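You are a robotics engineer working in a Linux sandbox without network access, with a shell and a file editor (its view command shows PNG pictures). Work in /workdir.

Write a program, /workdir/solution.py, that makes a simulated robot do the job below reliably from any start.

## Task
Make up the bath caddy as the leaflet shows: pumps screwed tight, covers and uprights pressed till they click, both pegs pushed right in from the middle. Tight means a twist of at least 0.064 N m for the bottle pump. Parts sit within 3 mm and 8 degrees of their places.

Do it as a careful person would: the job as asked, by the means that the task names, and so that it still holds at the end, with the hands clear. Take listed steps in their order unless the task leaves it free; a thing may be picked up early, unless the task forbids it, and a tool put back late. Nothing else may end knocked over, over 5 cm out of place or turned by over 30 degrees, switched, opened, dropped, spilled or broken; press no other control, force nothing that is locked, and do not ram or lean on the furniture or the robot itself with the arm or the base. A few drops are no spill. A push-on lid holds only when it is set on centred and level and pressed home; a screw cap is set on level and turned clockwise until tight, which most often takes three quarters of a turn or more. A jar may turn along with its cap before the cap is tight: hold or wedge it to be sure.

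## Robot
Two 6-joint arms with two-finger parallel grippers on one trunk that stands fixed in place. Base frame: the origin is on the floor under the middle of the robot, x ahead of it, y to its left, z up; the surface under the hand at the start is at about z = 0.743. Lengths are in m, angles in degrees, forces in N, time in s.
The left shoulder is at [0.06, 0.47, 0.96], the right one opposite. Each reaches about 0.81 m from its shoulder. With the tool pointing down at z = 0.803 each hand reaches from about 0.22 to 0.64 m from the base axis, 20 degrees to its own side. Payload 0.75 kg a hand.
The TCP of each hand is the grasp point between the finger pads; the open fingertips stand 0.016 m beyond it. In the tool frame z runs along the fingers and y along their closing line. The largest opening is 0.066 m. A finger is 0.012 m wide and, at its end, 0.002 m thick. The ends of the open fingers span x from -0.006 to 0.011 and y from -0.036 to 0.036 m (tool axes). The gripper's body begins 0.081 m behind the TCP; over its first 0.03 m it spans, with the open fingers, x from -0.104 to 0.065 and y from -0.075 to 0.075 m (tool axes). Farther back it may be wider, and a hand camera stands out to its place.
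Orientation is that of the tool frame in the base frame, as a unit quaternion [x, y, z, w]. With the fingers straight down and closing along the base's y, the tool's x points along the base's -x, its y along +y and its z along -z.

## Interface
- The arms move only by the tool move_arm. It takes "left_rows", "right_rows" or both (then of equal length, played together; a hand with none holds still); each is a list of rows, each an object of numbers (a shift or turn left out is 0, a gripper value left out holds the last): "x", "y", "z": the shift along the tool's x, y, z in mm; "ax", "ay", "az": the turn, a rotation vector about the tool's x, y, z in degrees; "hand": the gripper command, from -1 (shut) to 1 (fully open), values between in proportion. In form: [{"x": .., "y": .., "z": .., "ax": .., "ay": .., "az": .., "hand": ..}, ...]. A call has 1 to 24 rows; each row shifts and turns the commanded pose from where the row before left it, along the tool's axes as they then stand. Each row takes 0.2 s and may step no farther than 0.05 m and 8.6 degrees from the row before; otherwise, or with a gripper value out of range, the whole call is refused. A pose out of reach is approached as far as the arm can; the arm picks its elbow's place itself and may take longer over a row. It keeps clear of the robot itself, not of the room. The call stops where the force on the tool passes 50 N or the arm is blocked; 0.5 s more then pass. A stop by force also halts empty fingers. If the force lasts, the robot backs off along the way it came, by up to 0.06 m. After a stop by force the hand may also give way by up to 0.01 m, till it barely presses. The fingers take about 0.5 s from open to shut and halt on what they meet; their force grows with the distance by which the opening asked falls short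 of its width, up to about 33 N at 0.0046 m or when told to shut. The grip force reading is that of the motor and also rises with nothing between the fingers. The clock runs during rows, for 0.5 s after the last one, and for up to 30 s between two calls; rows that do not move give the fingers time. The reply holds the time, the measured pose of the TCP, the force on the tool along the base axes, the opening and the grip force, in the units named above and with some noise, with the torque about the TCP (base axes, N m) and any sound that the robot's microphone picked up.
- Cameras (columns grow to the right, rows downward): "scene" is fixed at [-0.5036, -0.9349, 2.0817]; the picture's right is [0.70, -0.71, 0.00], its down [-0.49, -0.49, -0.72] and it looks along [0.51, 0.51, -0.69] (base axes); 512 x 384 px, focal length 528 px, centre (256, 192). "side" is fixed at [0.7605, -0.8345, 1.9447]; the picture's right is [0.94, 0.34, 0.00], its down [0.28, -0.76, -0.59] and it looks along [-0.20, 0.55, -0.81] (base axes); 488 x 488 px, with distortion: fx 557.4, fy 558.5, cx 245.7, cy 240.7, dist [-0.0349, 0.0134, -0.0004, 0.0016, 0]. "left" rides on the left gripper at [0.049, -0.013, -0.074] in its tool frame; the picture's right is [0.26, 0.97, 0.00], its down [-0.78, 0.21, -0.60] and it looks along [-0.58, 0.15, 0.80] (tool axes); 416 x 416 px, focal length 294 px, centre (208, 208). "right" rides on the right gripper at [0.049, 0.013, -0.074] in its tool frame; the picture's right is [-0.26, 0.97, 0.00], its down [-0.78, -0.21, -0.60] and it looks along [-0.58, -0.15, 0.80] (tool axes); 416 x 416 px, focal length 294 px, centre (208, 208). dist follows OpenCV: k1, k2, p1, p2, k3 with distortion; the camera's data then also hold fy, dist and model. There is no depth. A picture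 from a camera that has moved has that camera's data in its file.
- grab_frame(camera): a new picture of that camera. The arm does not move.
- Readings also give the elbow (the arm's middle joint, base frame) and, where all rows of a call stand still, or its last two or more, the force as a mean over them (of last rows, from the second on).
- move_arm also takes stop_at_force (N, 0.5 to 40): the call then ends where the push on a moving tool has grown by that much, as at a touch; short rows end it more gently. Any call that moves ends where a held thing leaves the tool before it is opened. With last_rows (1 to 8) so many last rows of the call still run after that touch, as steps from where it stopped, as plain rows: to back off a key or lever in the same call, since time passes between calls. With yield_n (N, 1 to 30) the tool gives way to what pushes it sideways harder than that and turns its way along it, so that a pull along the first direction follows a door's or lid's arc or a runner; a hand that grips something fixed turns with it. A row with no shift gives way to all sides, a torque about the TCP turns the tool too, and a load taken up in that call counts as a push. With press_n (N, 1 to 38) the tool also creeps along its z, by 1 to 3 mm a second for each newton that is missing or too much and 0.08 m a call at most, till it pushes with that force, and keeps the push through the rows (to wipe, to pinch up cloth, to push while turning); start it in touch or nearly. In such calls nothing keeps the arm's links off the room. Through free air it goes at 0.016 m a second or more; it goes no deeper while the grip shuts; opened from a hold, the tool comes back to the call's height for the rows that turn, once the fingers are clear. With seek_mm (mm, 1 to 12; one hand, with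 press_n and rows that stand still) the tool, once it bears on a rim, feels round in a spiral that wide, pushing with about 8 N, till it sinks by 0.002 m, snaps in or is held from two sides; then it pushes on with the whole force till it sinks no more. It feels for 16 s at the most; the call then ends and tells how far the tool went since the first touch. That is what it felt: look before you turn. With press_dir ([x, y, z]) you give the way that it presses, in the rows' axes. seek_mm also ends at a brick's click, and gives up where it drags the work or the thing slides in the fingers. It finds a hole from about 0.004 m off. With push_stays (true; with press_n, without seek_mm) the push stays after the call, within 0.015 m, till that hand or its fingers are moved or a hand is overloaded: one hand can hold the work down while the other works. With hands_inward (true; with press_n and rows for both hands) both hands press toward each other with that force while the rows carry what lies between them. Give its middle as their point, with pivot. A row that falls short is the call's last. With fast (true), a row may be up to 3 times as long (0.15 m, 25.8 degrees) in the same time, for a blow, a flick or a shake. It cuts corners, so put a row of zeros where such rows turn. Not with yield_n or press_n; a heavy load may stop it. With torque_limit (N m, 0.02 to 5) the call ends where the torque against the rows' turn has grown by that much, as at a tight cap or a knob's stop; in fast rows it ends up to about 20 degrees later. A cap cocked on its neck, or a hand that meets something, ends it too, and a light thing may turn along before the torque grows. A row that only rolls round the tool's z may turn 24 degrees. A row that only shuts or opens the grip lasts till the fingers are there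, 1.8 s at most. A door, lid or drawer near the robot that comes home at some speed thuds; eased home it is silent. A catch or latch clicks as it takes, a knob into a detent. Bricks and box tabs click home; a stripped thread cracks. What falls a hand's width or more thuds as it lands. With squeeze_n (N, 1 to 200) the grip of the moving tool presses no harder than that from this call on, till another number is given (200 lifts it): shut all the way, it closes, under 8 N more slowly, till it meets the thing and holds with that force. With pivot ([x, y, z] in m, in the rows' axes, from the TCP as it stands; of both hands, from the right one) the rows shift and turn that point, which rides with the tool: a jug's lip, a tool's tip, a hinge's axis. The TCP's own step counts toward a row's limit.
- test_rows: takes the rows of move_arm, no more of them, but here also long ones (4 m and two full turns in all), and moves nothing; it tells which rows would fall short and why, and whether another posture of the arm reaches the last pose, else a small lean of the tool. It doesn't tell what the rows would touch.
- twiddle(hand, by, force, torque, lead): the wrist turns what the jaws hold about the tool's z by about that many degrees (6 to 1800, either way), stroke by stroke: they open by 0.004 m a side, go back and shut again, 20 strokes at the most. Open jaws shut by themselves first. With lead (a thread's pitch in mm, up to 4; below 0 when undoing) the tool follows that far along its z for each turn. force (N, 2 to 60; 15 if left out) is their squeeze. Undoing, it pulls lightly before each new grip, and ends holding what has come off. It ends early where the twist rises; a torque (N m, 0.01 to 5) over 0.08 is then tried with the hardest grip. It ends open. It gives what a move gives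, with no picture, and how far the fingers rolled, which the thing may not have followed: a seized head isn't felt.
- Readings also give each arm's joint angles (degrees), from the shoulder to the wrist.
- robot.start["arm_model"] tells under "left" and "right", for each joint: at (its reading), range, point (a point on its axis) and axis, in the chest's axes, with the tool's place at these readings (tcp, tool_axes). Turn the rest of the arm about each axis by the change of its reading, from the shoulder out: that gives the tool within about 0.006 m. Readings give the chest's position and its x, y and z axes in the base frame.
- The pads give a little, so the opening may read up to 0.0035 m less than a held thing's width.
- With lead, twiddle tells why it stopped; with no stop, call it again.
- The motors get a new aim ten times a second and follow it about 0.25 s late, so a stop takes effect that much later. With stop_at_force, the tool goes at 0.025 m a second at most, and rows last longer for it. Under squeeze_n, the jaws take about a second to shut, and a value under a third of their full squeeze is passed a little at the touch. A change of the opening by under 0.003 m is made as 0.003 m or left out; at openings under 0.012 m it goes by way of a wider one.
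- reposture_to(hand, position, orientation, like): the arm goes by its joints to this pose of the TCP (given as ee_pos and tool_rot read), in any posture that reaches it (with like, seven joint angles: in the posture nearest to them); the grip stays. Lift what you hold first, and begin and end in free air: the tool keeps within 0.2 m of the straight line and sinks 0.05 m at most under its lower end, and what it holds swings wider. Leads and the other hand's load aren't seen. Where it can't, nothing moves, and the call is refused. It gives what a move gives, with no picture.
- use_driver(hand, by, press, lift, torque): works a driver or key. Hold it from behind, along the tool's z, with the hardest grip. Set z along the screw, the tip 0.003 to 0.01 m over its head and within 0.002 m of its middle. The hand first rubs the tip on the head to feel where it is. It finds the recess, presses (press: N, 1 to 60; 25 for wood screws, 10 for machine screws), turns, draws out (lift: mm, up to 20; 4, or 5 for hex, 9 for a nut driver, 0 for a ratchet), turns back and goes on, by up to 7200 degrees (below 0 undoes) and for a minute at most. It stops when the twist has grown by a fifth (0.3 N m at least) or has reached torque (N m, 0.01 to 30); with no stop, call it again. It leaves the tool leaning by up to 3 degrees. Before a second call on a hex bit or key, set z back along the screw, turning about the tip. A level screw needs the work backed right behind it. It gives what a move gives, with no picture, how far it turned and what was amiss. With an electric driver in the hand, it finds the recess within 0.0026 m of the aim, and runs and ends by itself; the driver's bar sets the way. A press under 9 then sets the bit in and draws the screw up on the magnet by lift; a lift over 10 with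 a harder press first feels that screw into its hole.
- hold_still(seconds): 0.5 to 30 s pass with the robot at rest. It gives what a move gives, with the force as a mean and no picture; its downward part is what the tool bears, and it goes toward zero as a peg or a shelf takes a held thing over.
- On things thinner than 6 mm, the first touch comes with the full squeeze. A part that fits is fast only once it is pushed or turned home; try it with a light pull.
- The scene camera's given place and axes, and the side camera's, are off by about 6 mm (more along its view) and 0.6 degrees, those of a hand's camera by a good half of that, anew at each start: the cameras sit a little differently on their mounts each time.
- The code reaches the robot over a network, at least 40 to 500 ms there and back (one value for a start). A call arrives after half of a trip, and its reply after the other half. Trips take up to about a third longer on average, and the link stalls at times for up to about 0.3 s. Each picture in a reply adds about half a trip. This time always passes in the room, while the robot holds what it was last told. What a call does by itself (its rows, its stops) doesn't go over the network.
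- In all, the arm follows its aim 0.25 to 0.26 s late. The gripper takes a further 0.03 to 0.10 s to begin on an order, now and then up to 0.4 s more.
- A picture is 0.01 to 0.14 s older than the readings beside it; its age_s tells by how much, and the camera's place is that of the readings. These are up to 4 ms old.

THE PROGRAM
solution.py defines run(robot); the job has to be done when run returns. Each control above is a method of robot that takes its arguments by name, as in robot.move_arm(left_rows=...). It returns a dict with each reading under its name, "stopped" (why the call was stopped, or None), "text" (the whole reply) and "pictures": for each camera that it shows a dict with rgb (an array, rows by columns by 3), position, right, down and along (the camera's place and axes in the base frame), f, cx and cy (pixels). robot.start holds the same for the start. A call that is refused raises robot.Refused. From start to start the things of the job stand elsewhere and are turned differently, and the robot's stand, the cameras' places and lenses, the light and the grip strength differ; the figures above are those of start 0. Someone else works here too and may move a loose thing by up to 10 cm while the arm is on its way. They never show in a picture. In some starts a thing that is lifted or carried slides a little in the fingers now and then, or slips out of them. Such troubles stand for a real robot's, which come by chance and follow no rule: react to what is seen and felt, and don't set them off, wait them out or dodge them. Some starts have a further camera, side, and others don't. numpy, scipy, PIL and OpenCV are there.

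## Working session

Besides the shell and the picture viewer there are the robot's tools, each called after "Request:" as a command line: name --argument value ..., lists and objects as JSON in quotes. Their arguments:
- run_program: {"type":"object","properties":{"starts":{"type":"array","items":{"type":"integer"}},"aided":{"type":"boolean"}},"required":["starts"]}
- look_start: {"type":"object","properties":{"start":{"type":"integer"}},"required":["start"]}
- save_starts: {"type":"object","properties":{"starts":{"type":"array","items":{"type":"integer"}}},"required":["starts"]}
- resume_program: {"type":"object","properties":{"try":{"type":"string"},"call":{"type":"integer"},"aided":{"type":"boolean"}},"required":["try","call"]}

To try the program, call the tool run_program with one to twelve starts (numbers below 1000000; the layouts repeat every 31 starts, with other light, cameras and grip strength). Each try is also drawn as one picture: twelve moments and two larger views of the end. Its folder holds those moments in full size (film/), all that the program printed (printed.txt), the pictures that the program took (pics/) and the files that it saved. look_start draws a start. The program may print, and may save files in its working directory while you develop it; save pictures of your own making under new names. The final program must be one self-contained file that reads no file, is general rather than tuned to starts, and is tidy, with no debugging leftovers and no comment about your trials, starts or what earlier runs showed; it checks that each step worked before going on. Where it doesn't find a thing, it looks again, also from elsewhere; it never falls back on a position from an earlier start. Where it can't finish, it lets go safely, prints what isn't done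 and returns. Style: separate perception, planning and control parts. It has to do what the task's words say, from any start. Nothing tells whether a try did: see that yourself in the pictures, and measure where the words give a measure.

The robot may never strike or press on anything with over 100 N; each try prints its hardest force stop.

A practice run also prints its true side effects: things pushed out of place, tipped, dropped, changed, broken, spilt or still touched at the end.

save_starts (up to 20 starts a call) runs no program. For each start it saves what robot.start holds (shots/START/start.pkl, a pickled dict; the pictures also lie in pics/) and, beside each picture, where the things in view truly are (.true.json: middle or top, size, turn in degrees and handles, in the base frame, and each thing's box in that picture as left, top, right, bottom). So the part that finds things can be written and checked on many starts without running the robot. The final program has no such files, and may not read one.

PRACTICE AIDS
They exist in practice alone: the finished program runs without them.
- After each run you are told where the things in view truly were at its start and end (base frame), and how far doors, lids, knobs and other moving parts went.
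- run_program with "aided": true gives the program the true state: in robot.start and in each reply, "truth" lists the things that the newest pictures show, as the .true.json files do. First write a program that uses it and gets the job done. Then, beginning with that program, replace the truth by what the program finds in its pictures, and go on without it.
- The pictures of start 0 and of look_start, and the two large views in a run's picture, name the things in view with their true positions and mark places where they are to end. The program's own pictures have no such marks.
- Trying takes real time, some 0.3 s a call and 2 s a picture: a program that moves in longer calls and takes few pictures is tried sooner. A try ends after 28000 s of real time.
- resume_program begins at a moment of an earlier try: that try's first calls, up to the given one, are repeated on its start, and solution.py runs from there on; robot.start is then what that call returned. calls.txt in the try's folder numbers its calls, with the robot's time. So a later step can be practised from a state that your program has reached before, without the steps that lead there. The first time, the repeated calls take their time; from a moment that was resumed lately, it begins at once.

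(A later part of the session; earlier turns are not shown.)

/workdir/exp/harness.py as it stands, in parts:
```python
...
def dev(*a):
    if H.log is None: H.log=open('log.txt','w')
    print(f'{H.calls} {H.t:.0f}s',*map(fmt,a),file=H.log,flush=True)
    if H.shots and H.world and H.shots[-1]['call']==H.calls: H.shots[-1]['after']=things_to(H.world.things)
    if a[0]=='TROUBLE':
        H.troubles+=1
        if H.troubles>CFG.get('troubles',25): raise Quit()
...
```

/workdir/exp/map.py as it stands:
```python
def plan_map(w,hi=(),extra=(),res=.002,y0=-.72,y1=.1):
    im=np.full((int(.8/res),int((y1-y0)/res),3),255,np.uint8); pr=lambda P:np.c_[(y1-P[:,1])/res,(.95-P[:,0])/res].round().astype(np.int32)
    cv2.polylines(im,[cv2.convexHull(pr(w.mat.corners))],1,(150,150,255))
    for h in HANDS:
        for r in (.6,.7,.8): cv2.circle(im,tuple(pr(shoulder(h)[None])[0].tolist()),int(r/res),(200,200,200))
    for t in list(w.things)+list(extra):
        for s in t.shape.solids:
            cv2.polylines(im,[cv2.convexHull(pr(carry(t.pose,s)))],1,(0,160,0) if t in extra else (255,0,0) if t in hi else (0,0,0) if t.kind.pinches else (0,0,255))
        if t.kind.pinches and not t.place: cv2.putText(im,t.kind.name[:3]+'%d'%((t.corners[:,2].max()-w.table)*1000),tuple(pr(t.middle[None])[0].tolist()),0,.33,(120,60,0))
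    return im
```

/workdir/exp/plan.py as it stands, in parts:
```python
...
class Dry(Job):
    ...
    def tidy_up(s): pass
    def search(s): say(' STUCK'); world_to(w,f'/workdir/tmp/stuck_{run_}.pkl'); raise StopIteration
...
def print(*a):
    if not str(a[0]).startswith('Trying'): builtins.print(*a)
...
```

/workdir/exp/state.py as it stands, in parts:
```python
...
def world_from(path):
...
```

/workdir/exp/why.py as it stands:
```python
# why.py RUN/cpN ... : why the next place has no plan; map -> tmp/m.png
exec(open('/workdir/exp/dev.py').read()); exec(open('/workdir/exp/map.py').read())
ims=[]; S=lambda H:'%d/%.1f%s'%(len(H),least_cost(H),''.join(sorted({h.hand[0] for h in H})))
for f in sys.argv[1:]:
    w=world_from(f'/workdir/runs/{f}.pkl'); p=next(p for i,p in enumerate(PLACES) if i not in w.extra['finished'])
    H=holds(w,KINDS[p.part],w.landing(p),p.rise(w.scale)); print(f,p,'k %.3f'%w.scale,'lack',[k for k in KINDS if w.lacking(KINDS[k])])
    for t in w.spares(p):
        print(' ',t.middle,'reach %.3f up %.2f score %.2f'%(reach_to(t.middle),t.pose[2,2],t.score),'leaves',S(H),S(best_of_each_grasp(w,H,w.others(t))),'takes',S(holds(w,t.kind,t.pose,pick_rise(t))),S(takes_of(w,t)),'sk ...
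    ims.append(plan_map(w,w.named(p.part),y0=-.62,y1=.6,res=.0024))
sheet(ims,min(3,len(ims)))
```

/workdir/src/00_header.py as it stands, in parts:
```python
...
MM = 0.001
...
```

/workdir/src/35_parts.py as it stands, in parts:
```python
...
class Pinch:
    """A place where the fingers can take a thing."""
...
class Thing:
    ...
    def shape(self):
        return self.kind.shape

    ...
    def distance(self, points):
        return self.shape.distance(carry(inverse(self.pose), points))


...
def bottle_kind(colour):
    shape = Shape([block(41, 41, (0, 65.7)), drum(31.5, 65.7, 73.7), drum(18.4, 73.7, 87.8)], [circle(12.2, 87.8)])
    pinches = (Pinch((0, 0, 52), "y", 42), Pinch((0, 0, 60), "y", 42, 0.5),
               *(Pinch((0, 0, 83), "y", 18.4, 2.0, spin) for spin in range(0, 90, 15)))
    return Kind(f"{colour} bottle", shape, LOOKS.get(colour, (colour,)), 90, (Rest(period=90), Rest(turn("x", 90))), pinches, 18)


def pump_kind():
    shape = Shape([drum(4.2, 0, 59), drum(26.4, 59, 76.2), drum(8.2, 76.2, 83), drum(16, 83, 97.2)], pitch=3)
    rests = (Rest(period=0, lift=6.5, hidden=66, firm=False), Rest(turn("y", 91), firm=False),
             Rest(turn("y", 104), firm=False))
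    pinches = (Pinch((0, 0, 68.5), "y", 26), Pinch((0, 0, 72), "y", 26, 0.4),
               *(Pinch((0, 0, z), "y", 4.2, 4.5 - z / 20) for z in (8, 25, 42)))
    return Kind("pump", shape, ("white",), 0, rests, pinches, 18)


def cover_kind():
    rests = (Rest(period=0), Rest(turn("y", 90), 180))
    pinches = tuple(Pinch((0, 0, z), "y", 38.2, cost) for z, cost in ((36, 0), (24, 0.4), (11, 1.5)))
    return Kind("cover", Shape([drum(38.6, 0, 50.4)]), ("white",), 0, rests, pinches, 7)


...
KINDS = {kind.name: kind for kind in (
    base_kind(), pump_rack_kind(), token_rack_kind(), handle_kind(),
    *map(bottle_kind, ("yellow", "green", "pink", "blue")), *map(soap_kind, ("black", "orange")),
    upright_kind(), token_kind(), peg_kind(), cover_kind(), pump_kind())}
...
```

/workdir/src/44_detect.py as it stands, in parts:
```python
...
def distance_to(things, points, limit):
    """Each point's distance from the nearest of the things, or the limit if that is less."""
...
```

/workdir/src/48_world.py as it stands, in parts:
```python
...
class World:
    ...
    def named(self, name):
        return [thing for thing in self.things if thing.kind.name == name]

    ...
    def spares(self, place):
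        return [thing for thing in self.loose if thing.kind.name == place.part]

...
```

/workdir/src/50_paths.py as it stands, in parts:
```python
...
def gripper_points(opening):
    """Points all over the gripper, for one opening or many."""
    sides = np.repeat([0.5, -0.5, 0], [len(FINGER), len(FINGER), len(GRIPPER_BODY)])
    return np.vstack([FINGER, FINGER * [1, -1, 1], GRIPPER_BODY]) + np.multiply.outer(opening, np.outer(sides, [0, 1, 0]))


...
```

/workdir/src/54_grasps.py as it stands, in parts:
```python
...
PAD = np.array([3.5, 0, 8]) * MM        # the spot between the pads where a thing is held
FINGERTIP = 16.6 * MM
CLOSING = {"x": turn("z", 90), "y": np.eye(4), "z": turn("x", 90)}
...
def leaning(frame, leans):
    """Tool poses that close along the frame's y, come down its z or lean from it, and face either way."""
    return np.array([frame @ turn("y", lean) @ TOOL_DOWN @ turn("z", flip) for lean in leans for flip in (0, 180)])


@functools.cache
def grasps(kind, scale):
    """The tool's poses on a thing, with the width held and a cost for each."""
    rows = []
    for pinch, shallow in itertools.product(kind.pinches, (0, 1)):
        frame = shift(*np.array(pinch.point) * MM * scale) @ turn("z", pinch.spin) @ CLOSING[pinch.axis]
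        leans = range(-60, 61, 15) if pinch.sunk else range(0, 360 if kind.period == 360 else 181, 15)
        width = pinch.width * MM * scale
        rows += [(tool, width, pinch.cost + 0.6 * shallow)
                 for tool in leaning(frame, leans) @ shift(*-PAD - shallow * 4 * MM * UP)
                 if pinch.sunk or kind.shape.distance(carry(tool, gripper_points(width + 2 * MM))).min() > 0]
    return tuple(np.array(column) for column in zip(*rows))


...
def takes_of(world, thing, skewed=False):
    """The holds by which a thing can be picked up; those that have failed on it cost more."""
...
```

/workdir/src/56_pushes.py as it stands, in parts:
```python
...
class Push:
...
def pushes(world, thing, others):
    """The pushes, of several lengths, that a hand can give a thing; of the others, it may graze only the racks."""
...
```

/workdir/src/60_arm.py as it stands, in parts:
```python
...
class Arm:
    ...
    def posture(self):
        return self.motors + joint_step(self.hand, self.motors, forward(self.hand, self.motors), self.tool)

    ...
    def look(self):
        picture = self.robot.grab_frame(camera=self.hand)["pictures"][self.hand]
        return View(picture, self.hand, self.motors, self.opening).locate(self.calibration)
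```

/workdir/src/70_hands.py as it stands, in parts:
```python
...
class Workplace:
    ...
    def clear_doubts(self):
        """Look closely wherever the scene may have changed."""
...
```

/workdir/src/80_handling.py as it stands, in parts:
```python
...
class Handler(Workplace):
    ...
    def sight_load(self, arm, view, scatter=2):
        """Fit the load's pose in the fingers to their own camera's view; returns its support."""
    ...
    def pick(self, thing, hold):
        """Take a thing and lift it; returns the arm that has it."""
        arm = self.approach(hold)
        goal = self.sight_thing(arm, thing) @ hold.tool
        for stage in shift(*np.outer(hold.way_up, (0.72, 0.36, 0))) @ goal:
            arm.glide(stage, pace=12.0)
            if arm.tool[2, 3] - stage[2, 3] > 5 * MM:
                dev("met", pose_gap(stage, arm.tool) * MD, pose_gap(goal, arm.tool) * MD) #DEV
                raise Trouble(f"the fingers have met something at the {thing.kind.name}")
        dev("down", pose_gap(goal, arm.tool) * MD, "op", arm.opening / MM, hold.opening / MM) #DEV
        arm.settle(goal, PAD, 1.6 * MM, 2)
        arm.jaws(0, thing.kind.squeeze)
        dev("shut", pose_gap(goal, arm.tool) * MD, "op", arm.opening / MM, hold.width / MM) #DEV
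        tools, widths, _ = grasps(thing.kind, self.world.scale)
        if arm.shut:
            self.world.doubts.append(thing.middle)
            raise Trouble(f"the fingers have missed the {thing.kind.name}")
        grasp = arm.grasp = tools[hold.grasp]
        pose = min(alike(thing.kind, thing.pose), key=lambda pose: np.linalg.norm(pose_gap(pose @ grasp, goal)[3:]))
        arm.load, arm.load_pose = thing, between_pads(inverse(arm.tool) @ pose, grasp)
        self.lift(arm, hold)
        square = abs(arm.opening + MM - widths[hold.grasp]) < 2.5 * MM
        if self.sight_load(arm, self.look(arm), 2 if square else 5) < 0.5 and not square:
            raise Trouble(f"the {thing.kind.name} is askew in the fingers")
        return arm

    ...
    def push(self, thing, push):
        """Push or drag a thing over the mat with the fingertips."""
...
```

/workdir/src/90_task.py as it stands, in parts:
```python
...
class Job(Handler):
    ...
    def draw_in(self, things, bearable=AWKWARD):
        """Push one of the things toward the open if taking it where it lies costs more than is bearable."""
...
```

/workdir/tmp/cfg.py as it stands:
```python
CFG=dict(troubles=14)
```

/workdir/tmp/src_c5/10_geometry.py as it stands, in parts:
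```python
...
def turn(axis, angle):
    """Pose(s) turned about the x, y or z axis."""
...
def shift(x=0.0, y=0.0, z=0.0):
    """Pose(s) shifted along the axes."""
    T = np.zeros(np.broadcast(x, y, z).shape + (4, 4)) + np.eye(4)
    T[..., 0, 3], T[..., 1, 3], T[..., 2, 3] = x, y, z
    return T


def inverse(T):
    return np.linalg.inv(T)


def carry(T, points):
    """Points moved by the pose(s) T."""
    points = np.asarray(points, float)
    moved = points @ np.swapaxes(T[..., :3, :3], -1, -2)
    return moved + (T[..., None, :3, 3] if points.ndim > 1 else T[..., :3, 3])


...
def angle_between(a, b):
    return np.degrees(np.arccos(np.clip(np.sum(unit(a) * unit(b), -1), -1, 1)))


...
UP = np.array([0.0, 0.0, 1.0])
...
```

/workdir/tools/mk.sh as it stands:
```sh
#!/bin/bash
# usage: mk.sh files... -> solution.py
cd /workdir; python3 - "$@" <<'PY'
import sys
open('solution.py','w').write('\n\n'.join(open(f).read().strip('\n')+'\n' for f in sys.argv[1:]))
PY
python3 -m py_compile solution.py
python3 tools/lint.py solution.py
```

```bash
cd /workdir && export OMP_NUM_THREADS=1; ls -d runs/*start48 runs/*start17 runs/*start79; tail -2 runs/*start48/printed.txt; grep "MOVE pump" runs/*start48/log.txt runs/*start17/log.txt | cut -c1-160
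tools/ed <<'E'
rep('35_','''               *(Pinch((0, 0, z), "y", 4.2, 4.5 - z / 20) for z in (8, 25, 42)))''','''               *(Pinch((0, 0, z), "y", 4.2, 4.5 - z / 20) for z in (8, 25, 42)), Pinch((16.5, 0, 67.6), "z", 17.2, 4))''')
rep('35_','''    pinches = tuple(Pinch((0, 0, z), "y", 38.2, cost) for z, cost in ((36, 0), (24, 0.4), (11, 1.5)))''','''    pinches = (*(Pinch((0, 0, z), "y", 38.2, cost) for z, cost in ((36, 0), (24, 0.4), (11, 1.5))),
               Pinch((14, 0, 25.2), "z", 50.4, 6))''')
rep('35_','Pinch((0, 0, 83), "y", 18.4','Pinch((0, 0, 84), "y", 18.4')
rep('54_','''                 if pinch.sunk or kind.shape.distance(carry(tool, gripper_points(width + 2 * MM))).min() > 0]''','''                 if pinch.sunk or grips(kind.shape, tool, width)]''')
rep('54_','''@functools.cache
def grasps''','''def grips(shape, tool, width):
    """Whether the pads take in enough of a shape, while the fingers keep clear of the rest of it."""
    return (shape.distance(carry(tool, np.linspace(PAD, [PAD[0], 0, FINGERTIP], 9))).min() < -1.5 * MM
            and shape.distance(carry(tool, gripper_points(width + 4 * MM))).min() > MM)


@functools.cache
def grasps''')
rep('80_','''        if self.sight_load(arm, self.look(arm), 2 if square else 5) < 0.5 and not square:
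''','''        self.sight_load(arm, self.look(arm), 2 if square else 5)
        if not square:
''')
E
cat exp/dev.py | head -40
cat > tmp/t.py <<'E'
exec(open('/workdir/exp/dev.py').read())
for k in KINDS.values():
    if not k.pinches: continue
    out=[]
    for pinch in k.pinches:
        n=[0,0]
        for shallow in (0,1):
            frame = shift(*np.array(pinch.point) * MM) @ turn("z", pinch.spin) @ CLOSING[pinch.axis]
            leans = range(0, 360 if k.period == 360 else 181, 15); width=pinch.width*MM
            for tool in leaning(frame, leans) @ shift(*-PAD - shallow * 4 * MM * UP):
                n[0]+=k.shape.distance(carry(tool, gripper_points(width + 2 * MM))).min() > 0; n[1]+=grips(k.shape,tool,width)
        out.append('%d>%d'%tuple(n))
    print(k.name,out)
E
python tmp/t.py; python exp/why.py 044_start141/cp597
```

```text
runs/032_start17
runs/033_start17
runs/034_start17
runs/040_start48
runs/042_start79
done 16 of 20; troubles 13 cpu 212
runs/040_start48/log.txt:359 748s MOVE pump left 10 final cost 0.90 2.62 at [543.8 487.3 746.1] tilt 15.3 q [3 34 105 -4 25 8]
runs/040_start48/log.txt:430 926s MOVE pump left 4 final cost 1.45 1.84 at [572.4 247.3 789.3] tilt 26.7 q [-28 37 88 23 34 135]
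runs/040_start48/log.txt:506 1126s MOVE pump left 36 final cost 6.08 8.60 at [608.2 268.1 746.9] tilt 18.6 q [-12 67 37 -19 79 97]
runs/040_start48/log.txt:582 1322s MOVE pump left 201 via cost 9.41 18.0 at [590.5 343.2 746.9] tilt 17.8 q [-8 66 40 -13 87 -97]
runs/040_start48/log.txt:616 1389s MOVE pump left 13 via cost 0.06 5.45 at [583.5 493.4 743.7] tilt 0.13 q [2 55 62 -0 64 18]
runs/040_start48/log.txt:633 1422s MOVE pump left 6 final cost 1.40 2.24 at [508.5 529.9 746.5] tilt 46.0 q [26 56 73 -39 82 137]
runs/040_start48/log.txt:637 1431s MOVE pump left 8 final cost 0.86 2.46 at [501.2 530.7 746.1] tilt 30.0 q [22 47 84 -29 67 133]
runs/032_start17/log.txt:454 925s MOVE pump left 10 final cost 0.94 2.67 at [548 487.8 745.6] tilt 15.7 q [3 35 105 -6 26 10]
runs/032_start17/log.txt:532 1076s MOVE pump left 4 final cost 2.25 2.64 at [570.8 246.8 789.5] tilt 29.1 q [-29 36 91 28 30 130]
runs/032_start17/log.txt:600 1209s MOVE pump left 10 final cost 2.58 4.53 at [611.7 268.5 746.1] tilt 16.3 q [-13 65 41 -17 75 98]
runs/032_start17/log.txt:801 1605s MOVE pump left 151 via cost 5.41 15.0 at [599.6 346.8 746.1] tilt 28.8 q [0 60 56 -30 72 -69]
runs/032_start17/log.txt:817 1643s MOVE pump left 6 final cost 1.45 2.75 at [404.1 561.7 746.1] tilt 46.0 q [41 38 114 -52 60 149]
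runs/034_start17/log.txt:602 1216s MOVE pump left 10 final cost 2.58 4.53 at [611.7 268.5 746.1] tilt 16.3 q [-13 65 41 -17 75 98]
import sys,pickle,glob,time,os
for f in sorted(glob.glob('/workdir/src/*.py')): exec(compile(open(f).read(),f,'exec'))
np.set_printoptions(precision=2,suppress=True,linewidth=220)
def World0(mounts):
    w=World(pickle.load(open('/workdir/shots/0/start.pkl','rb'))); w.calibration={h:Calibration(h,mounts[h]) for h in HANDS}; return w
def load(run):
    D=pickle.load(open(f'/workdir/runs/{run}/log.pkl','rb')); w=World0({e['hand']:e['mount'] for e in D['log']}); views=[]
    for e in D['log']:
        h=e['hand']; v=View(dict(rgb=e['rgb'],f=294.,cx=208,cy=208),h,e['motors'][h],e['opening'][h]).locate(w.calibration[h]); v.tag=e['tag']; views.append(v)
    return D['truth'],w,[v for v in views if v.tag not in('grip','own')]
def ortho(views,z,x0=.2,x1=.92,y0=-.7,y1=.7,res=.0015):
    nx,ny=int((x1-x0)/res),int((y1-y0)/res); S=[];W=[]
    for v in views:
        m=flatten(v,v.room,(x0,y0),(nx,ny),res,z,cv2.INTER_NEAREST)>0
        S.append(np.where(m[...,None],flatten(v,v.image,(x0,y0),(nx,ny),res,z),255)); W.append(m)
    S=np.sort(np.array(S),0); c=np.sum(W,0); out=np.take_along_axis(S,np.broadcast_to((c//2)[None,...,None],(1,ny,nx,3)),0)[0]
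    return out.transpose(1,0,2)[::-1,::-1].copy(),lambda X:np.c_[ny-1-(X[:,1]-y0)/res,nx-1-(X[:,0]-x0)/res]
def draw(im,pr,things):
    for t in things:
        for c in t.shape.solids: cv2.polylines(im,[cv2.convexHull((pr(carry(t.pose,c))*16).astype('i4'))],True,(255,0,255),1,cv2.LINE_AA,4)
        if t.kind.name in('upright','cover'): cv2.circle(im,tuple(pr(carry(t.pose,[[0,0,t.shape.corners[:,2].max()]]))[0].astype(int).tolist()),3,(0,255,0),-1)
def sheet(ims,c,f='/workdir/tmp/m.png'):
    ims=list(ims); ims+=[ims[0]*0]*(-len(ims)%c); cv2.imwrite(f,np.vstack([np.hstack(ims[i:i+c]) for i in range(0,len(ims),c)])[...,::-1])
def virt(v,p,half,size,up=UP):
    e=v.eye; z=unit(p-e); x=unit(np.cross(z,up)); Rv=np.array([x,np.cross(z,x),z]); f=size/2/half*np.linalg.norm(p-e)
    Kv=np.array([[f,0,size/2],[0,f,size/2],[0,0,1]]); K=np.array([[294,0,207.5],[0,294,207.5],[0,0,1]])
    im=cv2.warpPerspective(v.image,K@v.to_camera[:3,:3]@Rv.T@np.linalg.inv(Kv),(size,size),flags=cv2.INTER_CUBIC|cv2.WARP_INVERSE_MAP)
    def pr(X): Y=(X-e)@Rv.T@Kv.T; return Y[...,:2]/Y[...,2:]
    return im,pr
def compare(w,truth):
    pairs=[(t,min((a for a in w.things if all(p in t['name'] for p in a.kind.name.split()) and ('cover' in t['name'])==(a.kind.name=='cover')),key=lambda a:np.linalg.norm(a.middle-t['centre']),default=None)) for t in truth]
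    ok=[(np.array(t['centre']),a.middle) for t,a in pairs if a and np.linalg.norm(a.middle-t['centre'])<.02]; A,B=map(np.array,zip(*ok))
    R=Rotation.align_vectors(A-A.mean(0),B-B.mean(0))[0]; s=''; E=[]
    for t,a in pairs:
        e=np.linalg.norm(R.apply(a.middle-B.mean(0))+A.mean(0)-t['centre'])*1000 if a else 999; E.append(e)
        dt=abs(angle_between(a.pose[:3,2],UP)-t['tilt']) if a else 0
        if e>2.5 or dt>4: s+=f" !{t['name']} {e:.0f}mm {dt:.0f}deg"
    return f'off {(B-A).mean(0)*1000} med {np.median(E):.1f}'+s
PAL=np.uint8([(90,0,90),(0,110,110),(255,255,255),(0,0,0),(220,190,130),(110,60,20),(255,130,0),(255,0,0),(255,255,0),(0,200,0),(255,130,200),(0,0,255)])
exec(open('/workdir/exp/state.py').read())
base ['0>0']
handle ['26>26', '24>24', '30>28']
yellow bottle ['52>52', '52>52', '29>21', '29>21', '29>21', '29>21', '29>21', '29>21']
green bottle ['52>52', '52>52', '29>21', '29>21', '29>21', '29>21', '29>21', '29>21']
pink bottle ['52>52', '52>52', '29>21', '29>21', '29>21', '29>21', '29>21', '29>21']
blue bottle ['52>52', '52>52', '29>21', '29>21', '29>21', '29>21', '29>21', '29>21']
black soap ['52>52', '52>52', '52>52', '52>52', '52>52', '52>52']
orange soap ['52>52', '52>52', '52>52', '52>52', '52>52', '52>52']
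upright ['36>36', '38>38', '32>32', '38>38', '36>36', '36>36', '40>38', '39>36', '37>36', '33>30', '36>35']
token ['52>52', '52>52', '52>32']
peg ['96>96', '96>96']
cover ['52>52', '52>52', '52>52', '52>52']
pump ['52>52', '52>52', '40>40', '38>38', '34>33', '52>10']
044_start141/cp597 front right pump k 1.042 lack []
  [0.59 0.35 0.75] reach 0.541 up -0.02 score 0.75 leaves 1849/0.1lr 89/0.1lr takes 466/0.2l 6/6.0l skew 2995/1.2l 5/7.0l push False
```

```bash
cd /workdir && export OMP_NUM_THREADS=1; cat > tmp/t.py <<'E'
exec(open('/workdir/exp/dev.py').read())
k=KINDS['green bottle']; pinch=k.pinches[2]
for sc in (0.935,1.06):
  for shallow in (0,1):
    frame = shift(*np.array(pinch.point) * MM) @ turn("z", pinch.spin) @ CLOSING[pinch.axis]; width=pinch.width*MM
    print(shallow,[(l,round(k.shape.distance(carry(t, np.linspace(PAD, [PAD[0], 0, FINGERTIP], 9))).min()/MM,1),round(k.shape.distance(carry(t, gripper_points(width+4*MM))).min()/MM,1)) for l in range(0,106,15) for t in (leaning(frame,[l])@ shift(*-PAD - shallow * 4 * MM * UP))[:1]])
  break
w=world_from('/workdir/runs/044_start130/cp345.pkl'); t=w.named('green bottle')[0]
T=sorted(takes_of(w,t),key=lambda h:h.cost)
for h in T[:8]: print(h.grasp,round(h.cost,1),h.width,angle_between(h.tool[:3,2],-UP).round(),h.posture.round(),carry(inverse(t.pose)@h.tool,PAD)/MM)
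E
python tmp/t.py | sed 's/np.float64//g'
```

```text
0 [(0, (-7.0), (1.7)), (15, (-6.9), (0.7)), (30, (-6.6), (0.4)), (45, (-6.1), (0.7)), (60, (-5.4), (1.7)), (75, (-4.9), (1.9)), (90, (-3.8), (0.5)), (105, (-3.8), (-1.7))]
1 [(0, (-6.8), (2.7)), (15, (-6.9), (2.6)), (30, (-6.9), (2.2)), (45, (-6.3), (2.0)), (60, (-5.6), (2.2)), (75, (-4.7), (2.4)), (90, (-3.8), (0.5)), (105, (-4.8), (-1.2))]
189 4.8 0.017218011540905586 60.0 [-27.  66.  43.  61.  27. -72.] [-0.  -0.  78.6]
202 5.3 0.017218011540905586 60.0 [-27.  64.  45.  62.  27. -74.] [-3.    1.73 80.6 ]
140 5.9 0.017218011540905586 60.0 [-13.  66.  42. -62.  31.  75.] [-0.9   3.35 80.6 ]
127 6.5 0.017218011540905586 60.0 [-14.  67.  40. -60.  31.  73.] [-0.  -0.  78.6]
149 6.9 0.017218011540905586 75.0 [ -17.   63.   59. -145.   21.  149.] [-0.  -0.  78.6]
179 6.9 0.017218011540905586 45.0 [-22.  68.  29.   9.  38. -12.] [-2.    2.   81.43]
178 7.4 0.017218011540905586 45.0 [-22.  66.  35.   9.  35. 167.] [-2.    2.   81.43]
162 7.9 0.017218011540905586 75.0 [ -17.   62.   61. -146.   21.  151.] [-1.93  3.35 79.64]
```

```bash
cd /workdir && export OMP_NUM_THREADS=1; tools/ed <<'E'
rep('35_','Pinch((0, 0, 84), "y", 18.4','Pinch((0, 0, 85.7), "y", 18.4')
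E
python tmp/t.py | sed 's/np.float64//g' | head -6; cat tools/dev.sh; tools/dev.sh 'dict(resume="/workdir/runs/044_start141/cp597.pkl", troubles=8)'
```

```text
0 [(0, (-6.6), (2.7)), (15, (-6.8), (2.3)), (30, (-6.5), (2.0)), (45, (-5.4), (2.3)), (60, (-4.5), (2.7)), (75, (-3.5), (2.6)), (90, (-2.1), (2.2)), (105, (-2.1), (-0.8))]
1 [(0, (-6.7), (2.7)), (15, (-6.5), (2.6)), (30, (-6.1), (2.2)), (45, (-5.4), (2.0)), (60, (-4.4), (2.2)), (75, (-3.3), (2.4)), (90, (-2.1), (2.2)), (105, (-3.1), (0.5))]
229 4.8 0.017218011540905586 60.0 [-27.  65.  43.  60.  27. -72.] [-0.    0.   80.19]
243 5.3 0.017218011540905586 60.0 [-27.  64.  46.  62.  27. -74.] [-3.    1.73 82.19]
142 5.9 0.017218011540905586 60.0 [-14.  67.  40. -60.  31.  73.] [-0.   -0.   80.19]
156 5.9 0.017218011540905586 60.0 [-13.  66.  43. -61.  31.  74.] [-0.9   3.35 82.19]
#!/bin/bash
# usage: dev.sh 'dict(resume=..., stop=[...], troubles=..)' [extra file]
cd /workdir; echo "CFG=${1:-dict()}" > tmp/cfg.py; tools/mk.sh src/*.py exp/state.py tmp/cfg.py exp/harness.py $2
```

Request:
resume_program --try "044_start141" --call 597

```text
start 141: the program ran to its end; ended at 2418 s after 578 calls; force stops 0; side effects: none; picture: runs/045_start141/film.png
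truly, at the start (base frame, m): caddy base middle [0.538, 0.026, 0.747], turned -90.0 degrees; blue refill bottle middle [0.649, 0.372, 0.778], turned 66.0 degrees; pink refill bottle middle [0.685, 0.267, 0.778], turned -153.0 degrees; green refill bottle middle [0.445, 0.507, 0.778], turned -134.0 degrees; yellow refill bottle middle [0.385, 0.344, 0.778], turned -156.0 degrees; orange wrapped soap middle [0.67, 0.105, 0.764], turned -133.0 degrees; black wrapped soap middle [0.467, -0.156, 0.764], turned -97.0 degrees; wooden bath token middle [0.632, -0.341, 0.772], turned -92.0 degrees; caddy handle middle [0.364, -0.164, 0.739], turned -94.0 degrees; locking peg middle [0.49, -0.407, 0.741], turned 103.0 degrees; locking peg middle [0.516, -0.249, 0.741], turned 11.0 degrees; bottle pump middle [0.545, 0.49, 0.752], turned -148.0 degrees; clear pump cover middle [0.397, 0.205, 0.752], turned -43.0 degrees; clear pump cover middle [0.473, 0.275, 0.759], turned -75.0 degrees; bottle pump middle [0.612, 0.268, 0.746], turned 160.0 degrees; clear pump cover middle [0.469, 0.35, 0.752], turned -97.0 degrees
truly, at the end (base frame, m): caddy base middle [0.394, 0.012, 0.747], turned -91.0 degrees; blue refill bottle middle [0.435, 0.076, 0.784], turned -1.0 degrees; pink refill bottle middle [0.432, -0.054, 0.784], turned 179.0 degrees; green refill bottle middle [0.356, 0.077, 0.784], turned -91.0 degrees; yellow refill bottle middle [0.353, -0.051, 0.784], turned -91.0 degrees; orange wrapped soap middle [0.434, 0.011, 0.77], turned -91.0 degrees; black wrapped soap middle [0.355, 0.012, 0.77], turned 89.0 degrees; wooden bath token middle [0.395, 0.012, 0.775], turned -91.0 degrees; caddy handle middle [0.395, 0.012, 0.898], turned 89.0 degrees; locking peg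 middle [0.391, -0.096, 0.913], turned -91.0 degrees; locking peg middle [0.395, 0.12, 0.913], turned 89.0 degrees; bottle pump middle [0.435, 0.076, 0.806], turned 117.0 degrees; clear pump cover middle [0.432, -0.054, 0.836], turned -165.0 degrees; bottle pump middle [0.353, -0.051, 0.806], turned 160.0 degrees; clear pump cover middle [0.435, 0.076, 0.836], turned 19.0 degrees; bottle pump middle [0.356, 0.077, 0.806], turned 158.0 degrees
done 20 of 20; troubles 3 cpu 95
```

```bash
cd /workdir && tools/brief 045_start141 40 | cut -c1-200; tools/lg 045_start141 0 60 | cut -c1-170 | head -50; for s in 111 65 46 85; do echo == $s; tools/brief 044_start$s 40 | cut -c1-170; done; grep "=====" runs/044_start85/log.txt | tail -9
```

```text
599 1263s ===== front right pump cpu 4 real 1586
618 1299s MOVE pump left 6 final cost 1.39 2.21 at [470.5 501.5 746] tilt 46.0 q [22 53 78 -33 84 145]
621 1310s TROUBLE things have moved at the pump
746 1577s ===== back right cover cpu 20 real 2125
746 1577s MOVE cover left 34 final cost 1.88 4.52 at [468.1 348.3 751.9] tilt 30.0 q [-1 37 102 -39 52 124]
748 1585s TROUBLE things have moved at the cover
921 1901s ===== right upright cpu 47 real 2597
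970 2012s MOVE upright right 139 via cost 1.67 9.03 at [652.3 -453.3 740] tilt 15.0 q [-1 65 42 15 70 100]
973 2024s TROUBLE things have moved at the upright
== 111
501 1159s ===== front left pump cpu 150 real 1229
501 1159s MOVE pump left 42 via cost 2.89 10.2 at [443.7 415.7 751.2] tilt 31.7 q [1 27 129 -86 23 -28]
503 1169s TROUBLE things have moved at the pump
997 2307s ===== right peg cpu 228 real 2825
997 2307s MOVE peg right 93 final cost 1.00 2.36 at [546.6 -149.9 745.9] tilt 30.0 q [27 44 89 37 26 117]
1001 2315s TROUBLE things have moved at the peg
== 65
604 1348s ===== front right pump cpu 146 real 1479
621 1388s MOVE pump left 38 via cost 5.84 11.9 at [497.2 242.9 744.9] tilt 30.2 q [-32 34 111 62 16 1]
623 1395s TROUBLE things have moved at the pump
== 46
603 1348s ===== front left pump cpu 158 real 1386
604 1351s MOVE pump left 186 via cost 6.03 13.9 at [662.8 148.6 747.9] tilt 31.1 q [-27 65 47 -5 38 -83]
610 1368s TROUBLE things have moved at the pump
== 85
1267 3330s ===== right upright cpu 1043 real 4464
1267 3330s MOVE upright right 102 via cost 9.96 19.0 at [619 -144.7 737.9] tilt 28.9 q [23 67 42 28 56 -68]
1274 3352s TROUBLE the fingers have met something at the upright
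814 1923s ===== back right cover cpu 173 real 2347
854 2007s ===== front left cover cpu 178 real 2460
892 2086s ===== front right cover cpu 182 real 2565
932 2168s ===== left upright cpu 186 real 2670
1267 3330s ===== right upright cpu 1043 real 4464
1330 3465s ===== handle cpu 1056 real 4595
1353 3514s ===== left peg cpu 1058 real 4662
1412 3643s ===== right peg cpu 1066 real 4786
1454 3741s ===== end cpu 1074 real 4887
```

```bash
cd /workdir && tools/lg 044_start85 0 1270 'PUSH|MOVE upr|TROUBLE|MOVE base' | cut -c1-190; echo; tools/lg 044_start46 0 1270 'PUSH|MOVE upr|TROUBLE' | cut -c1-190; tools/lg 045_start141 597 640 | cut -c1-170 | head -40
```

```text
129 MOVE base left 7 via cost 0.13 0.27 at [494.4 46.1 743.8] tilt 15.0 q [-47 57 59 8 52 150]
932 PUSH upright right cost 3.32 tilt 15.9 at [615.9 -200.7 737.9] 89.1 to [584.9 -73.3 737.9] 103.8
955 PUSH upright right cost 3.35 tilt 16.0 at [615.4 -198.5 737.9] 89.7 to [616.2 -65.2 737.9] 89.7
980 PUSH upright right cost 3.69 tilt 17.1 at [614.6 -193.2 737.9] 87.4 to [587.4 -64.9 737.9] 102.1
1003 PUSH upright right cost 3.58 tilt 17.8 at [614.6 -187.1 737.9] 88.7 to [617.1 -80.5 737.9] 88.7
1026 PUSH upright right cost 4.12 tilt 10.6 at [614.9 -184.6 737.9] 88.0 to [618.4 -84.7 737.9] 88.0
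1049 PUSH upright right cost 4.60 tilt 19.7 at [616.5 -180.2 737.9] 87.7 to [588.6 -52.1 737.9] 102.4
1073 PUSH upright right cost 4.48 tilt 20.1 at [617.5 -177.4 737.9] 89.2 to [619 -70.8 737.9] 89.2
1097 PUSH upright right cost 3.55 tilt 25.9 at [625.8 -152 737.9] 94.7 to [555 -115.1 737.9] 140.4
1120 PUSH upright right cost 3.79 tilt 25.3 at [623.9 -152 737.9] 94.9 to [552.9 -115.4 737.9] 140.6
1144 PUSH upright right cost 2.89 tilt 24.2 at [620.9 -151.8 737.9] 95.7 to [578.7 -94.9 737.9] 119.8
1169 PUSH upright right cost 3.19 tilt 23.8 at [619.1 -150 737.9] 96.3 to [576.2 -93.6 737.9] 120.4
1193 PUSH upright right cost 3.45 tilt 23.6 at [618.2 -148.9 737.9] 96.9 to [626.9 -71.2 737.9] 85.9
1217 MOVE upright right 173 final cost 1.68 5.52 at [656.8 -324.6 737.9] tilt 15.0 q [6 54 65 15 52 122]
1267 MOVE upright right 102 via cost 9.96 19.0 at [619 -144.7 737.9] tilt 28.9 q [23 67 42 28 56 -68]

368 MOVE upright right 135 final cost 2.51 4.63 at [601 -133.8 820.6] tilt 74.9 q [43 47 90 -123 45 -36]
610 TROUBLE things have moved at the pump
1016 PUSH upright right cost 2.08 tilt 7.21 at [693.9 -316.3 743.2] 93.3 to [734.2 -295.6 743.2] 141.3
1041 PUSH upright right cost 2.37 tilt 29.9 at [742.6 -294.2 743.2] 134.0 to [730.9 -323.2 743.2] -178.0
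1066 MOVE upright right 171 final cost 2.53 5.71 at [737.7 -300.9 743.2] tilt 30.0 q [12 57 63 9 31 165]
1111 MOVE upright right 135 final cost 1.14 3.55 at [509.9 -435.8 743.2] tilt 15.0 q [-5 36 102 22 41 -93]
599 ===== survey cpu 4 real 1586
599 bas68 lea0 pum91 tok96 han89 yel70 gre67 pin85 blu61 bla70 ora68 upr82 upr80 tok75 peg80 peg77 cov94 cov87 cov75 cov
599 ===== front right pump cpu 4 real 1586
599 MOVE pump left 222 via cost 6.01 15.5 at [586.7 345.4 745] tilt 1.87 q [-16 54 60 1 65 -15]
602 sight pump 0.87 [0.5 0.4]
605 down [0.8 -0.4 0.6 0 -0.2 -0.1] op 42.9 41.9
606 shut [-0.6 -2.7 -1.8 -0.3 0.1 -0.2] op 17.1 17.9
607 lift [-0.2 -0.2 23.2 -0.1 0.2 0.2]
610 load 0.48 [0.1 0.6 -0.4 -0.3 -0 0.4] op 17.1
613 load 0.54 [-0.2 -0.6 0.8 -1.8 0 3] op 17.1
614 put [-1.1 1.6 -1.2 0.1 0 0.2]
618 MOVE pump left 6 final cost 1.39 2.21 at [470.5 501.5 746] tilt 46.0 q [22 53 78 -33 84 145]
621 sight pump 0.91 [11.2 3.3]
621 TROUBLE things have moved at the pump
621 MOVE pump left 6 final cost 2.06 2.88 at [467.1 512.1 745.2] tilt 45.2 q [23 54 76 -31 85 147]
623 sight pump 0.91 [1.5 0.1]
627 down [0.3 -0.1 -0.3 0.2 -0.1 -0.1] op 50.9 51.1
628 shut [0.6 -0.5 -0.5 -0.1 -0.3 -0.2] op 25.8 27.1
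629 lift [-1 -0.2 19.3 -0.1 0.5 -0]
631 load 0.84 [-1 -0.2 1.8 -0.2 -0.4 -0.2] op 25.8
634 load 0.79 [-0.2 0.1 0.1 0 -0.5 0] op 25.8
634 caddy 0.79 95 [-0.9 -1.3 0.8 -0.3 -0 0.5]
634 host [-0.5 -0.5 0]
638 over [0.1 -0.1 1.7 -0 -0.1 -0]
639 gate 69.8 [0.9 0.3 58.6 -0.1 -0.3 0]
```

```bash
cd /workdir && export OMP_NUM_THREADS=1; tools/lg 044_start85 930 1217 'pushed|sight' | cut -c1-190 | head -40; python exp/why.py 044_start85/cp932
```

```text
934 sight upright 0.89 [0.3 0.1]
935 pushed [3.5 0.2 7.9 0.2 -0.3 -0.1]
937 pushed [0.3 -1.4 -1 -0.2 0.1 -0.1]
958 sight upright 0.88 [0.3 0.1]
959 pushed [4.6 1.8 7.8 0.5 -1.1 -0.1]
961 pushed [-0.2 -0.6 -4.2 -0.1 0.4 -0.3]
982 sight upright 0.87 [0.4 0]
983 pushed [3.4 0.6 7.8 0.2 -0.6 -0]
985 pushed [0.1 0.3 0.7 -0 0.1 -0.1]
1005 sight upright 0.88 [1.2 0.1]
1006 pushed [2.9 2.7 6.9 0.6 -1 -0]
1008 pushed [-0.2 -0.2 2 0 0.2 -0.1]
1028 sight upright 0.90 [0.5 0]
1029 pushed [1.9 2 7.4 0.3 -0.9 -0]
1031 pushed [-0.6 -0 0.4 0 -0.2 -0]
1051 sight upright 0.92 [0.6 0.1]
1052 pushed [3.8 2.6 7.8 0.8 -0.9 0]
1054 pushed [0.8 1.1 4.8 0.3 -0.5 -0]
1076 sight upright 0.90 [0.5 0]
1077 pushed [3.4 1.8 7.8 0.5 -0.9 -0.1]
1079 pushed [1.6 -0.4 2.7 0.1 0 -0.3]
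1099 sight upright 0.89 [0.6 0]
1100 pushed [3.6 2.6 8.4 0.5 -0.8 0.2]
1102 pushed [1.9 1.1 4.1 0.1 -0.5 -0]
1122 sight upright 0.92 [0.5 0]
1123 pushed [4 3 8.1 0.6 -0.7 -0.2]
1125 pushed [0.8 0.9 4.4 0.1 -0.4 0.1]
1147 sight upright 0.88 [0.4 0]
1148 pushed [2.6 1.2 8.1 0.2 -0.5 0.1]
1150 pushed [2.6 1 6.4 0.4 -0.6 -0.1]
1172 sight upright 0.88 [0.4 0]
1173 pushed [2.9 1.8 8 0.7 -0.8 -0.2]
1175 pushed [1.1 2.6 5.6 0.5 -0.4 -0.1]
1196 sight upright 0.90 [0.3 0.1]
1197 pushed [3.3 2.7 8 0.6 -0.6 -0.1]
1199 pushed [0 0.9 0.6 0.4 0.4 -0.2]
044_start85/cp932 left upright k 0.967 lack []
  [ 0.62 -0.2   0.74] reach 0.618 up -0.00 score 0.82 leaves 374/0.1lr 179/0.1lr takes 36/2.0r 1/7.9r skew 1878/3.0r 3/8.9r push True
  [ 0.66 -0.32  0.74] reach 0.614 up -0.00 score 0.84 leaves 374/0.1lr 179/0.1lr takes 91/0.3r 26/0.9r skew 2632/1.3r 31/1.9r push False
```

View /workdir/tmp/m.png

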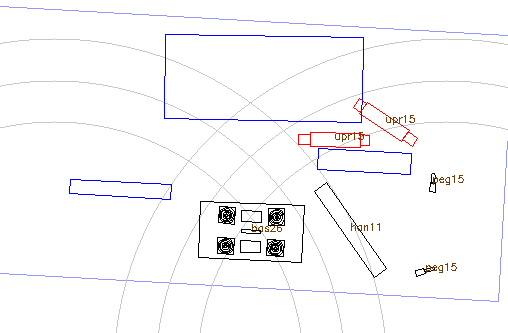

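```bash
cd /workdir && export OMP_NUM_THREADS=1; cat > exp/drags.py <<'E'
import re,glob,sys,numpy as np
V=lambda s:np.array(s.split(),float)
for d in sorted(glob.glob('/workdir/runs/0[2-9]*_start*')):
    try: L=open(d+'/log.txt').read().splitlines()
    except: continue
    ev=[]
    for i,l in enumerate(L):
        m=re.search(r'PUSH (\w+).*tilt ([\d.]+) at \[(.*?)\] (\S+) to \[(.*?)\] (\S+)',l)
        if m:
            g=[re.search(r'pushed \[(.*?)\]',x) for x in L[i+1:i+5]]; g=[V(x.group(1)) for x in g if x]
            if g: ev.append(('P',V(m.group(3)),float(m.group(4)),V(m.group(5)),float(m.group(6)),g[0][2]>3,float(m.group(2))))
        m=re.search(r'MOVE upright.*at \[(.*?)\]',l)
        if m: ev.append(('M',V(m.group(1)),None))
    out=[]
    for i,e in enumerate(ev):
        if e[0]=='P':
            n=[x for x in ev[i+1:i+3] if np.linalg.norm(x[1]-e[1])<110]
            if n: out.append('%s%d:%d/%d'%('D' if e[5] else 's',e[6],np.linalg.norm(n[0][1]-e[1]),np.linalg.norm(e[3]-e[1])))
    if out: print(d.split('/')[-1],' '.join(out))
E
python exp/drags.py; cat exp/far3.py
```

```text
038_start4 D8:36/36 D7:57/47
038_start7 D14:56/80 s11:44/36 s30:47/36 D25:42/36
040_start48 D38:12/20
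040_start6 D32:59/100 D39:76/73 s39:40/43
040_start8 D20:30/59 s32:29/27 s19:44/106 D23:34/106
042_start39 D22:48/59 D8:25/120 s38:31/22
042_start79 s19:0/17 s19:0/17 s19:8/17 s20:8/17 s19:0/17
043_start110 D39:70/119 D36:93/119 s19:28/24 s37:35/29
043_start99 D30:107/120 s35:59/55
044_start46 s7:53/45 s29:8/31
044_start85 D15:2/131 D16:5/133 D17:6/131 D17:2/106 D10:4/99 D19:2/131 D20:26/106 D25:1/79 D25:3/79 D24:2/70 D23:1/70 D23:4/78
exec(open('/workdir/exp/dev.py').read())
k=int(sys.argv[1]); rng=np.random.default_rng(k)
for L,f,T,i in pickle.load(open('tmp/far.pkl','rb'))[k::2]:
  out=f'{L}:'
  for rep in range(4):
    w=world_from(f); w.things=things_from(T); u=w.things[i]; w.rescale(rng.uniform(.731,.755)-w.table,1); eff=(.35,.55,.75,.9)[rep]; s=[]
    while least_cost(takes_of(w,u))>7 and len(s)<12:
        p=plan_push(w,u)
        if not p: s.append('X'); break
        s.append(p.stroke); w.pushes[u.kind].append(p.stroke)
        drag=not np.any(strokes(u)[p.stroke][1]); c=shift(*u.shape.middle)
        P=blend(u.pose@c,p.outcome@c,np.array([eff if drag else rng.uniform(.7,1)]))[0]@inverse(c)
        for _ in range(30):
            Q=shift(*rng.normal(0,.004,2))@about(carry(P,u.shape.middle),turn('z',rng.normal(0,5)))@P
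            if distance_to(w.fixtures,carry(Q,u.shape.skin),1).min()>0: P=Q; break
        u.pose=P
    out+=' '+','.join(map(str,s))+('' if least_cost(takes_of(w,u))<=7 else '!%.0f/%.0f@%s'%(least_cost(takes_of(w,u)),least_cost(takes_of(w,u,True)),(u.middle[:2]*1e3).round()))
  print(out,flush=True)
```

```bash
cd /workdir && export OMP_NUM_THREADS=1; tools/ed <<'E'
rep('48_','''        self.rng = np''','''        self.vain_drags = 0             # how often the fingertips have slid over a thing that they were to drag
        self.rng = np''')
rep('56_','''    stroke: int
''','''    stroke: int
    dragging: bool          # whether the fingertips bear on the thing's top rather than on its side
''')
rep('56_','''        risks += 0.3 * world.pushes[thing.kind].count(stroke) ** 2
''','''        dragging = not way.any()
        risks += cost + 0.3 * world.pushes[thing.kind].count(stroke) ** 2 + 3 * dragging * world.vain_drags
''','''yield Push(hand, stroke, above, tools[:last + 1], poses[last - 1], cost + last / 25 + risks[last - 1])''','''yield Push(hand, stroke, dragging, above, tools[:last + 1], poses[last - 1], last / 25 + risks[last - 1])''')
rep('90_','''                    world.pushes[thing.kind].append(push.stroke)
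                    self.push(thing, push)
                    return True
''','''                    world.pushes[thing.kind].append(push.stroke)
                    before = thing.corners
                    self.push(thing, push)
                    self.tidy_up()
                    world.vain_drags += push.dragging and distance_to(world.loose, before, 1.0).max() < 8 * MM
                    return True
''','''        while self.draw_in(world.spares(place)):
            self.tidy_up()
''','''        while self.draw_in(world.spares(place)):
            pass
''')
E
sed -e 's/eff=(.35,.55,.75,.9)\[rep\]/eff=0.0/; s/range(4)/range(2)/; s/drag=not np.any(strokes(u)\[p.stroke\]\[1\]);/drag=p.dragging; w.vain_drags+=drag; s[-1]=str(s[-1])+"D"*drag;/' exp/far3.py > exp/far4.py; (timeout 560 python exp/far4.py 0 & timeout 560 python exp/far4.py 1; wait)
```

```text
17: 11D,11D,9D,11D,X!inf/inf@[ 703. -137.] 11D,8,28D,8,31
6: 9D,9D,22,16,22,17,17 9D,9D,11D,11D,X!inf/inf@[ 763. -348.]
7: 8 8
23: 24D 24D
15: 19,24D,20 19,30
8: 23D,24D,23D,23D,0D,31,30,33,33,8,16 23D,8
4: 13D,22,19 13D,22,20
21: 11D,22,34 11D,22,16
14: 24D,31 24D,31
```

```bash
cd /workdir && export OMP_NUM_THREADS=1; tools/ed <<'E'
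rep('90_','''                    self.tidy_up()
                    world.vain''','''                    self.clear_doubts()
                    world.vain''','''            pass
''','''            self.tidy_up()
''')
E
grep -v '#DEV' src/*.py -n | awk '{l=$0; sub(/^[^:]*:[0-9]*:/,"",l); if (length(l)>120) print length(l) " " $0}' | sed 's/src\///'; cat tools/mk.sh; cat exp/harness.py
```

```text
125 35_parts.py:108:    return Kind(f"{colour} soap", Shape([block(49.8, 28, (0, 59.4))]), LOOKS.get(colour, (colour,)), 180, rests, pinches, 18)
129 35_parts.py:115:    return Kind(f"{colour} bottle", shape, LOOKS.get(colour, (colour,)), 90, (Rest(period=90), Rest(turn("x", 90))), pinches, 18)
121 35_parts.py:154:    return Kind("peg", shape, ("red", "pink"), 360, rests, (Pinch((-14, 0, 11), "y", 14), Pinch((-12, 0, 8), "z", 16.2)))
122 44_detect.py:74:            board = np.vstack([block((-3, 200), width / MM + 15, (0, 1)), block((165, 200), width / MM + 15, (329, 330))])
126 44_detect.py:111:        layer[j, i] *= (distance_to(taken, cells, 0.002) > 0.001) & (world.mat.distance(cells) < 0) & (reach_to(cells) < 0.83)
125 44_detect.py:225:    rivals = [other for other in others if other is not world.base and kind.name not in dict(SLOTS.get(other.kind.name, ()))]
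124 48_world.py:95:        points = np.array([(x, y, self.table) for x in np.arange(0.24, 0.86, pitch) for y in np.arange(-0.66, 0.67, pitch)])
125 48_world.py:144:        doubted = [thing for thing in self.loose if within(thing, 0.03) and confirm(thing, views, self.others(thing)) < 0.55]
126 48_world.py:182:        stack = [thing] + [part for part in self.caddy[1:] if part.place.host == "bottle" and thing in self.hosts(part.place)]
122 50_paths.py:20:    return np.vstack([FINGER, FINGER * [1, -1, 1], GRIPPER_BODY]) + np.multiply.outer(opening, np.outer(sides, [0, 1, 0]))
124 50_paths.py:45:    return np.minimum(gaps, np.minimum(distance_to(obstacles, forearm, 0.07), forearm[..., 2] - world.table).min(-1) - 0.05)
123 50_paths.py:122:        appeal *= np.clip(np.linalg.norm((postures - postures[best]) / [60, 60, 60, 60, 60, 120], axis=1), 0, 1) ** variety
123 54_grasps.py:129:        waiting = [hold for hold in waiting[150:] if hold.cost <= min(bound, best.get((hold.hand, hold.grasp), hold).cost)]
122 54_grasps.py:301:    return best_hold(world, plain_holds(tools, arm.opening + MM, rise, 4 * ways, [arm.hand]), world.others(thing), SPARES)
124 54_grasps.py:321:    return best_hold(world, plain_holds(tools @ shift(-lower_edge, 0, -FINGERTIP), width, 0.035), world.others(thing), (1,))
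122 54_grasps.py:329:    tools = leaning(seat @ shift(middle, 0, 10 * size) @ CLOSING["x"], range(-60, 61, 10)) @ shift(-PAD[0], 0, -FINGERTIP)
122 70_hands.py:73:        return self.tour(arm, plan_views(world, arm.hand, postures, targets, world.fixtures, count, arm.posture, variety))
124 70_hands.py:78:        own, near = (np.vstack([carry(part.pose, part.shape.points) for part in parts]) for parts in ([thing], world.caddy))
#!/bin/bash
# usage: mk.sh files... -> solution.py
cd /workdir; python3 - "$@" <<'PY'
import sys
open('solution.py','w').write('\n\n'.join(open(f).read().strip('\n')+'\n' for f in sys.argv[1:]))
PY
python3 -m py_compile solution.py
python3 tools/lint.py solution.py
import time,os,traceback
np.set_printoptions(precision=1,suppress=True,linewidth=250)
MD=np.r_[[1000]*3,[57.3]*3]
class H: calls=0; t=0; log=None; world=None; shots=[]; troubles=0; t0=time.time()
class Quit(Exception): pass
def fmt(a):
    if isinstance(a,(float,np.floating)): return '%.2f'%a if abs(a)<10 else '%.1f'%a
    if isinstance(a,(tuple,list,np.ndarray)): return '['+' '.join(('%.1f'%x).replace('.0','') for x in np.ravel(a))+']'
    return str(a)
def dev(*a):
    if H.log is None: H.log=open('log.txt','w')
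    print(f'{H.calls} {H.t:.0f}s',*map(fmt,a),file=H.log,flush=True)
    if H.shots and H.world and H.shots[-1]['call']==H.calls: H.shots[-1]['after']=things_to(H.world.things)
    if a[0]=='TROUBLE':
        H.troubles+=1
        if H.troubles>CFG.get('troubles',25): raise Quit()
class Spy:
    def __init__(s,r): s.r=r; s.start=r.start; s.Refused=r.Refused
    def __getattr__(s,n):
        def f(**k):
            H.calls+=1; r=getattr(s.r,n)(**k); H.t=r.get('time',H.t)
            x=[l for l in r['text'].split('\n') if l and not l.startswith(('time','left','right','chest','stops so far'))]
            if n!='grab_frame' and (x or r['stopped']): dev('   >>',' | '.join(x).replace('; the commanded pose is now the measured one','')[:200])
            return r
        return f
_look=Arm.look
def look_(s):
    v=_look(s); H.shots.append(dict(call=H.calls,hand=s.hand,motors=s.motors,opening=s.opening,before=things_to(H.world.things),load=H.world.things.index(s.load) if s.load else None)); v.call=H.calls; return v
Arm.look=look_
_cmd=Arm.command; H.ctl=[]
def cmd_(s,aims,pace,**k):
    e=dict(h=s.hand,a0=s.aim.copy(),m0=s.motors,aims=np.array(aims),bias=s.bias.copy(),fr=s.friction.copy(),pace=pace,who=[f.name for f in traceback.extract_stack(limit=5)][:-1],load=s.load.kind.name if s.load else '',call=H.calls)
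    _cmd(s,aims,pace,**k); H.ctl.append(dict(e,m=s.motors))
Arm.command=cmd_
def checkpoint(job,tag):
    dev('=====',tag,'cpu %.0f real %.0f'%(time.process_time(),time.time()-H.t0))
    world_to(job.world,f'cp{H.calls}.pkl',finished=[PLACES.index(p) for p in job.finished],ctl={h:(a.bias,a.friction) for h,a in job.arms.items()},calls=H.calls)
    if tag=='survey': world_to(job.world,'world.pkl',views=[[v.call for v in g] for g in getattr(job,'views',())]); dev(' '.join(f'{t.kind.name[:3]}{t.score*100:.0f}' for t in job.world.things),'k',job.world.scale,'lack',str([k for k in KINDS if job.world.lacking(KINDS[k])]))
    if str(tag) in CFG.get('stop',()): raise Quit()
def run(robot):
    robot=Spy(robot); cp=CFG.get('resume')
    H.world=w=world_from(cp) if cp else World(robot.start)
    if cp: H.calls=w.extra['calls']
    job=Job(robot,w)
    if cp:
        job.finished={PLACES[i] for i in w.extra['finished']}
        for h in w.extra.get('ctl',()): job.arms[h].bias,job.arms[h].friction=w.extra['ctl'][h]
    try:
        job.make_up_caddy(); checkpoint(job,'end'); job.persist(4,job.withdraw)
    except Quit: pass
    except Exception: print(traceback.format_exc()[-700:]); dev(traceback.format_exc())
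    finally: pickle.dump(H.shots,open('shots.pkl','wb')); pickle.dump(H.ctl,open('ctl.pkl','wb'))
    print('done',len(job.finished),'of 20; troubles',H.troubles,'cpu %.0f'%time.process_time())
def print(*a,**k):
    import builtins
    if not str(a[0]).startswith('Trying'): builtins.print(*a,**k)
```

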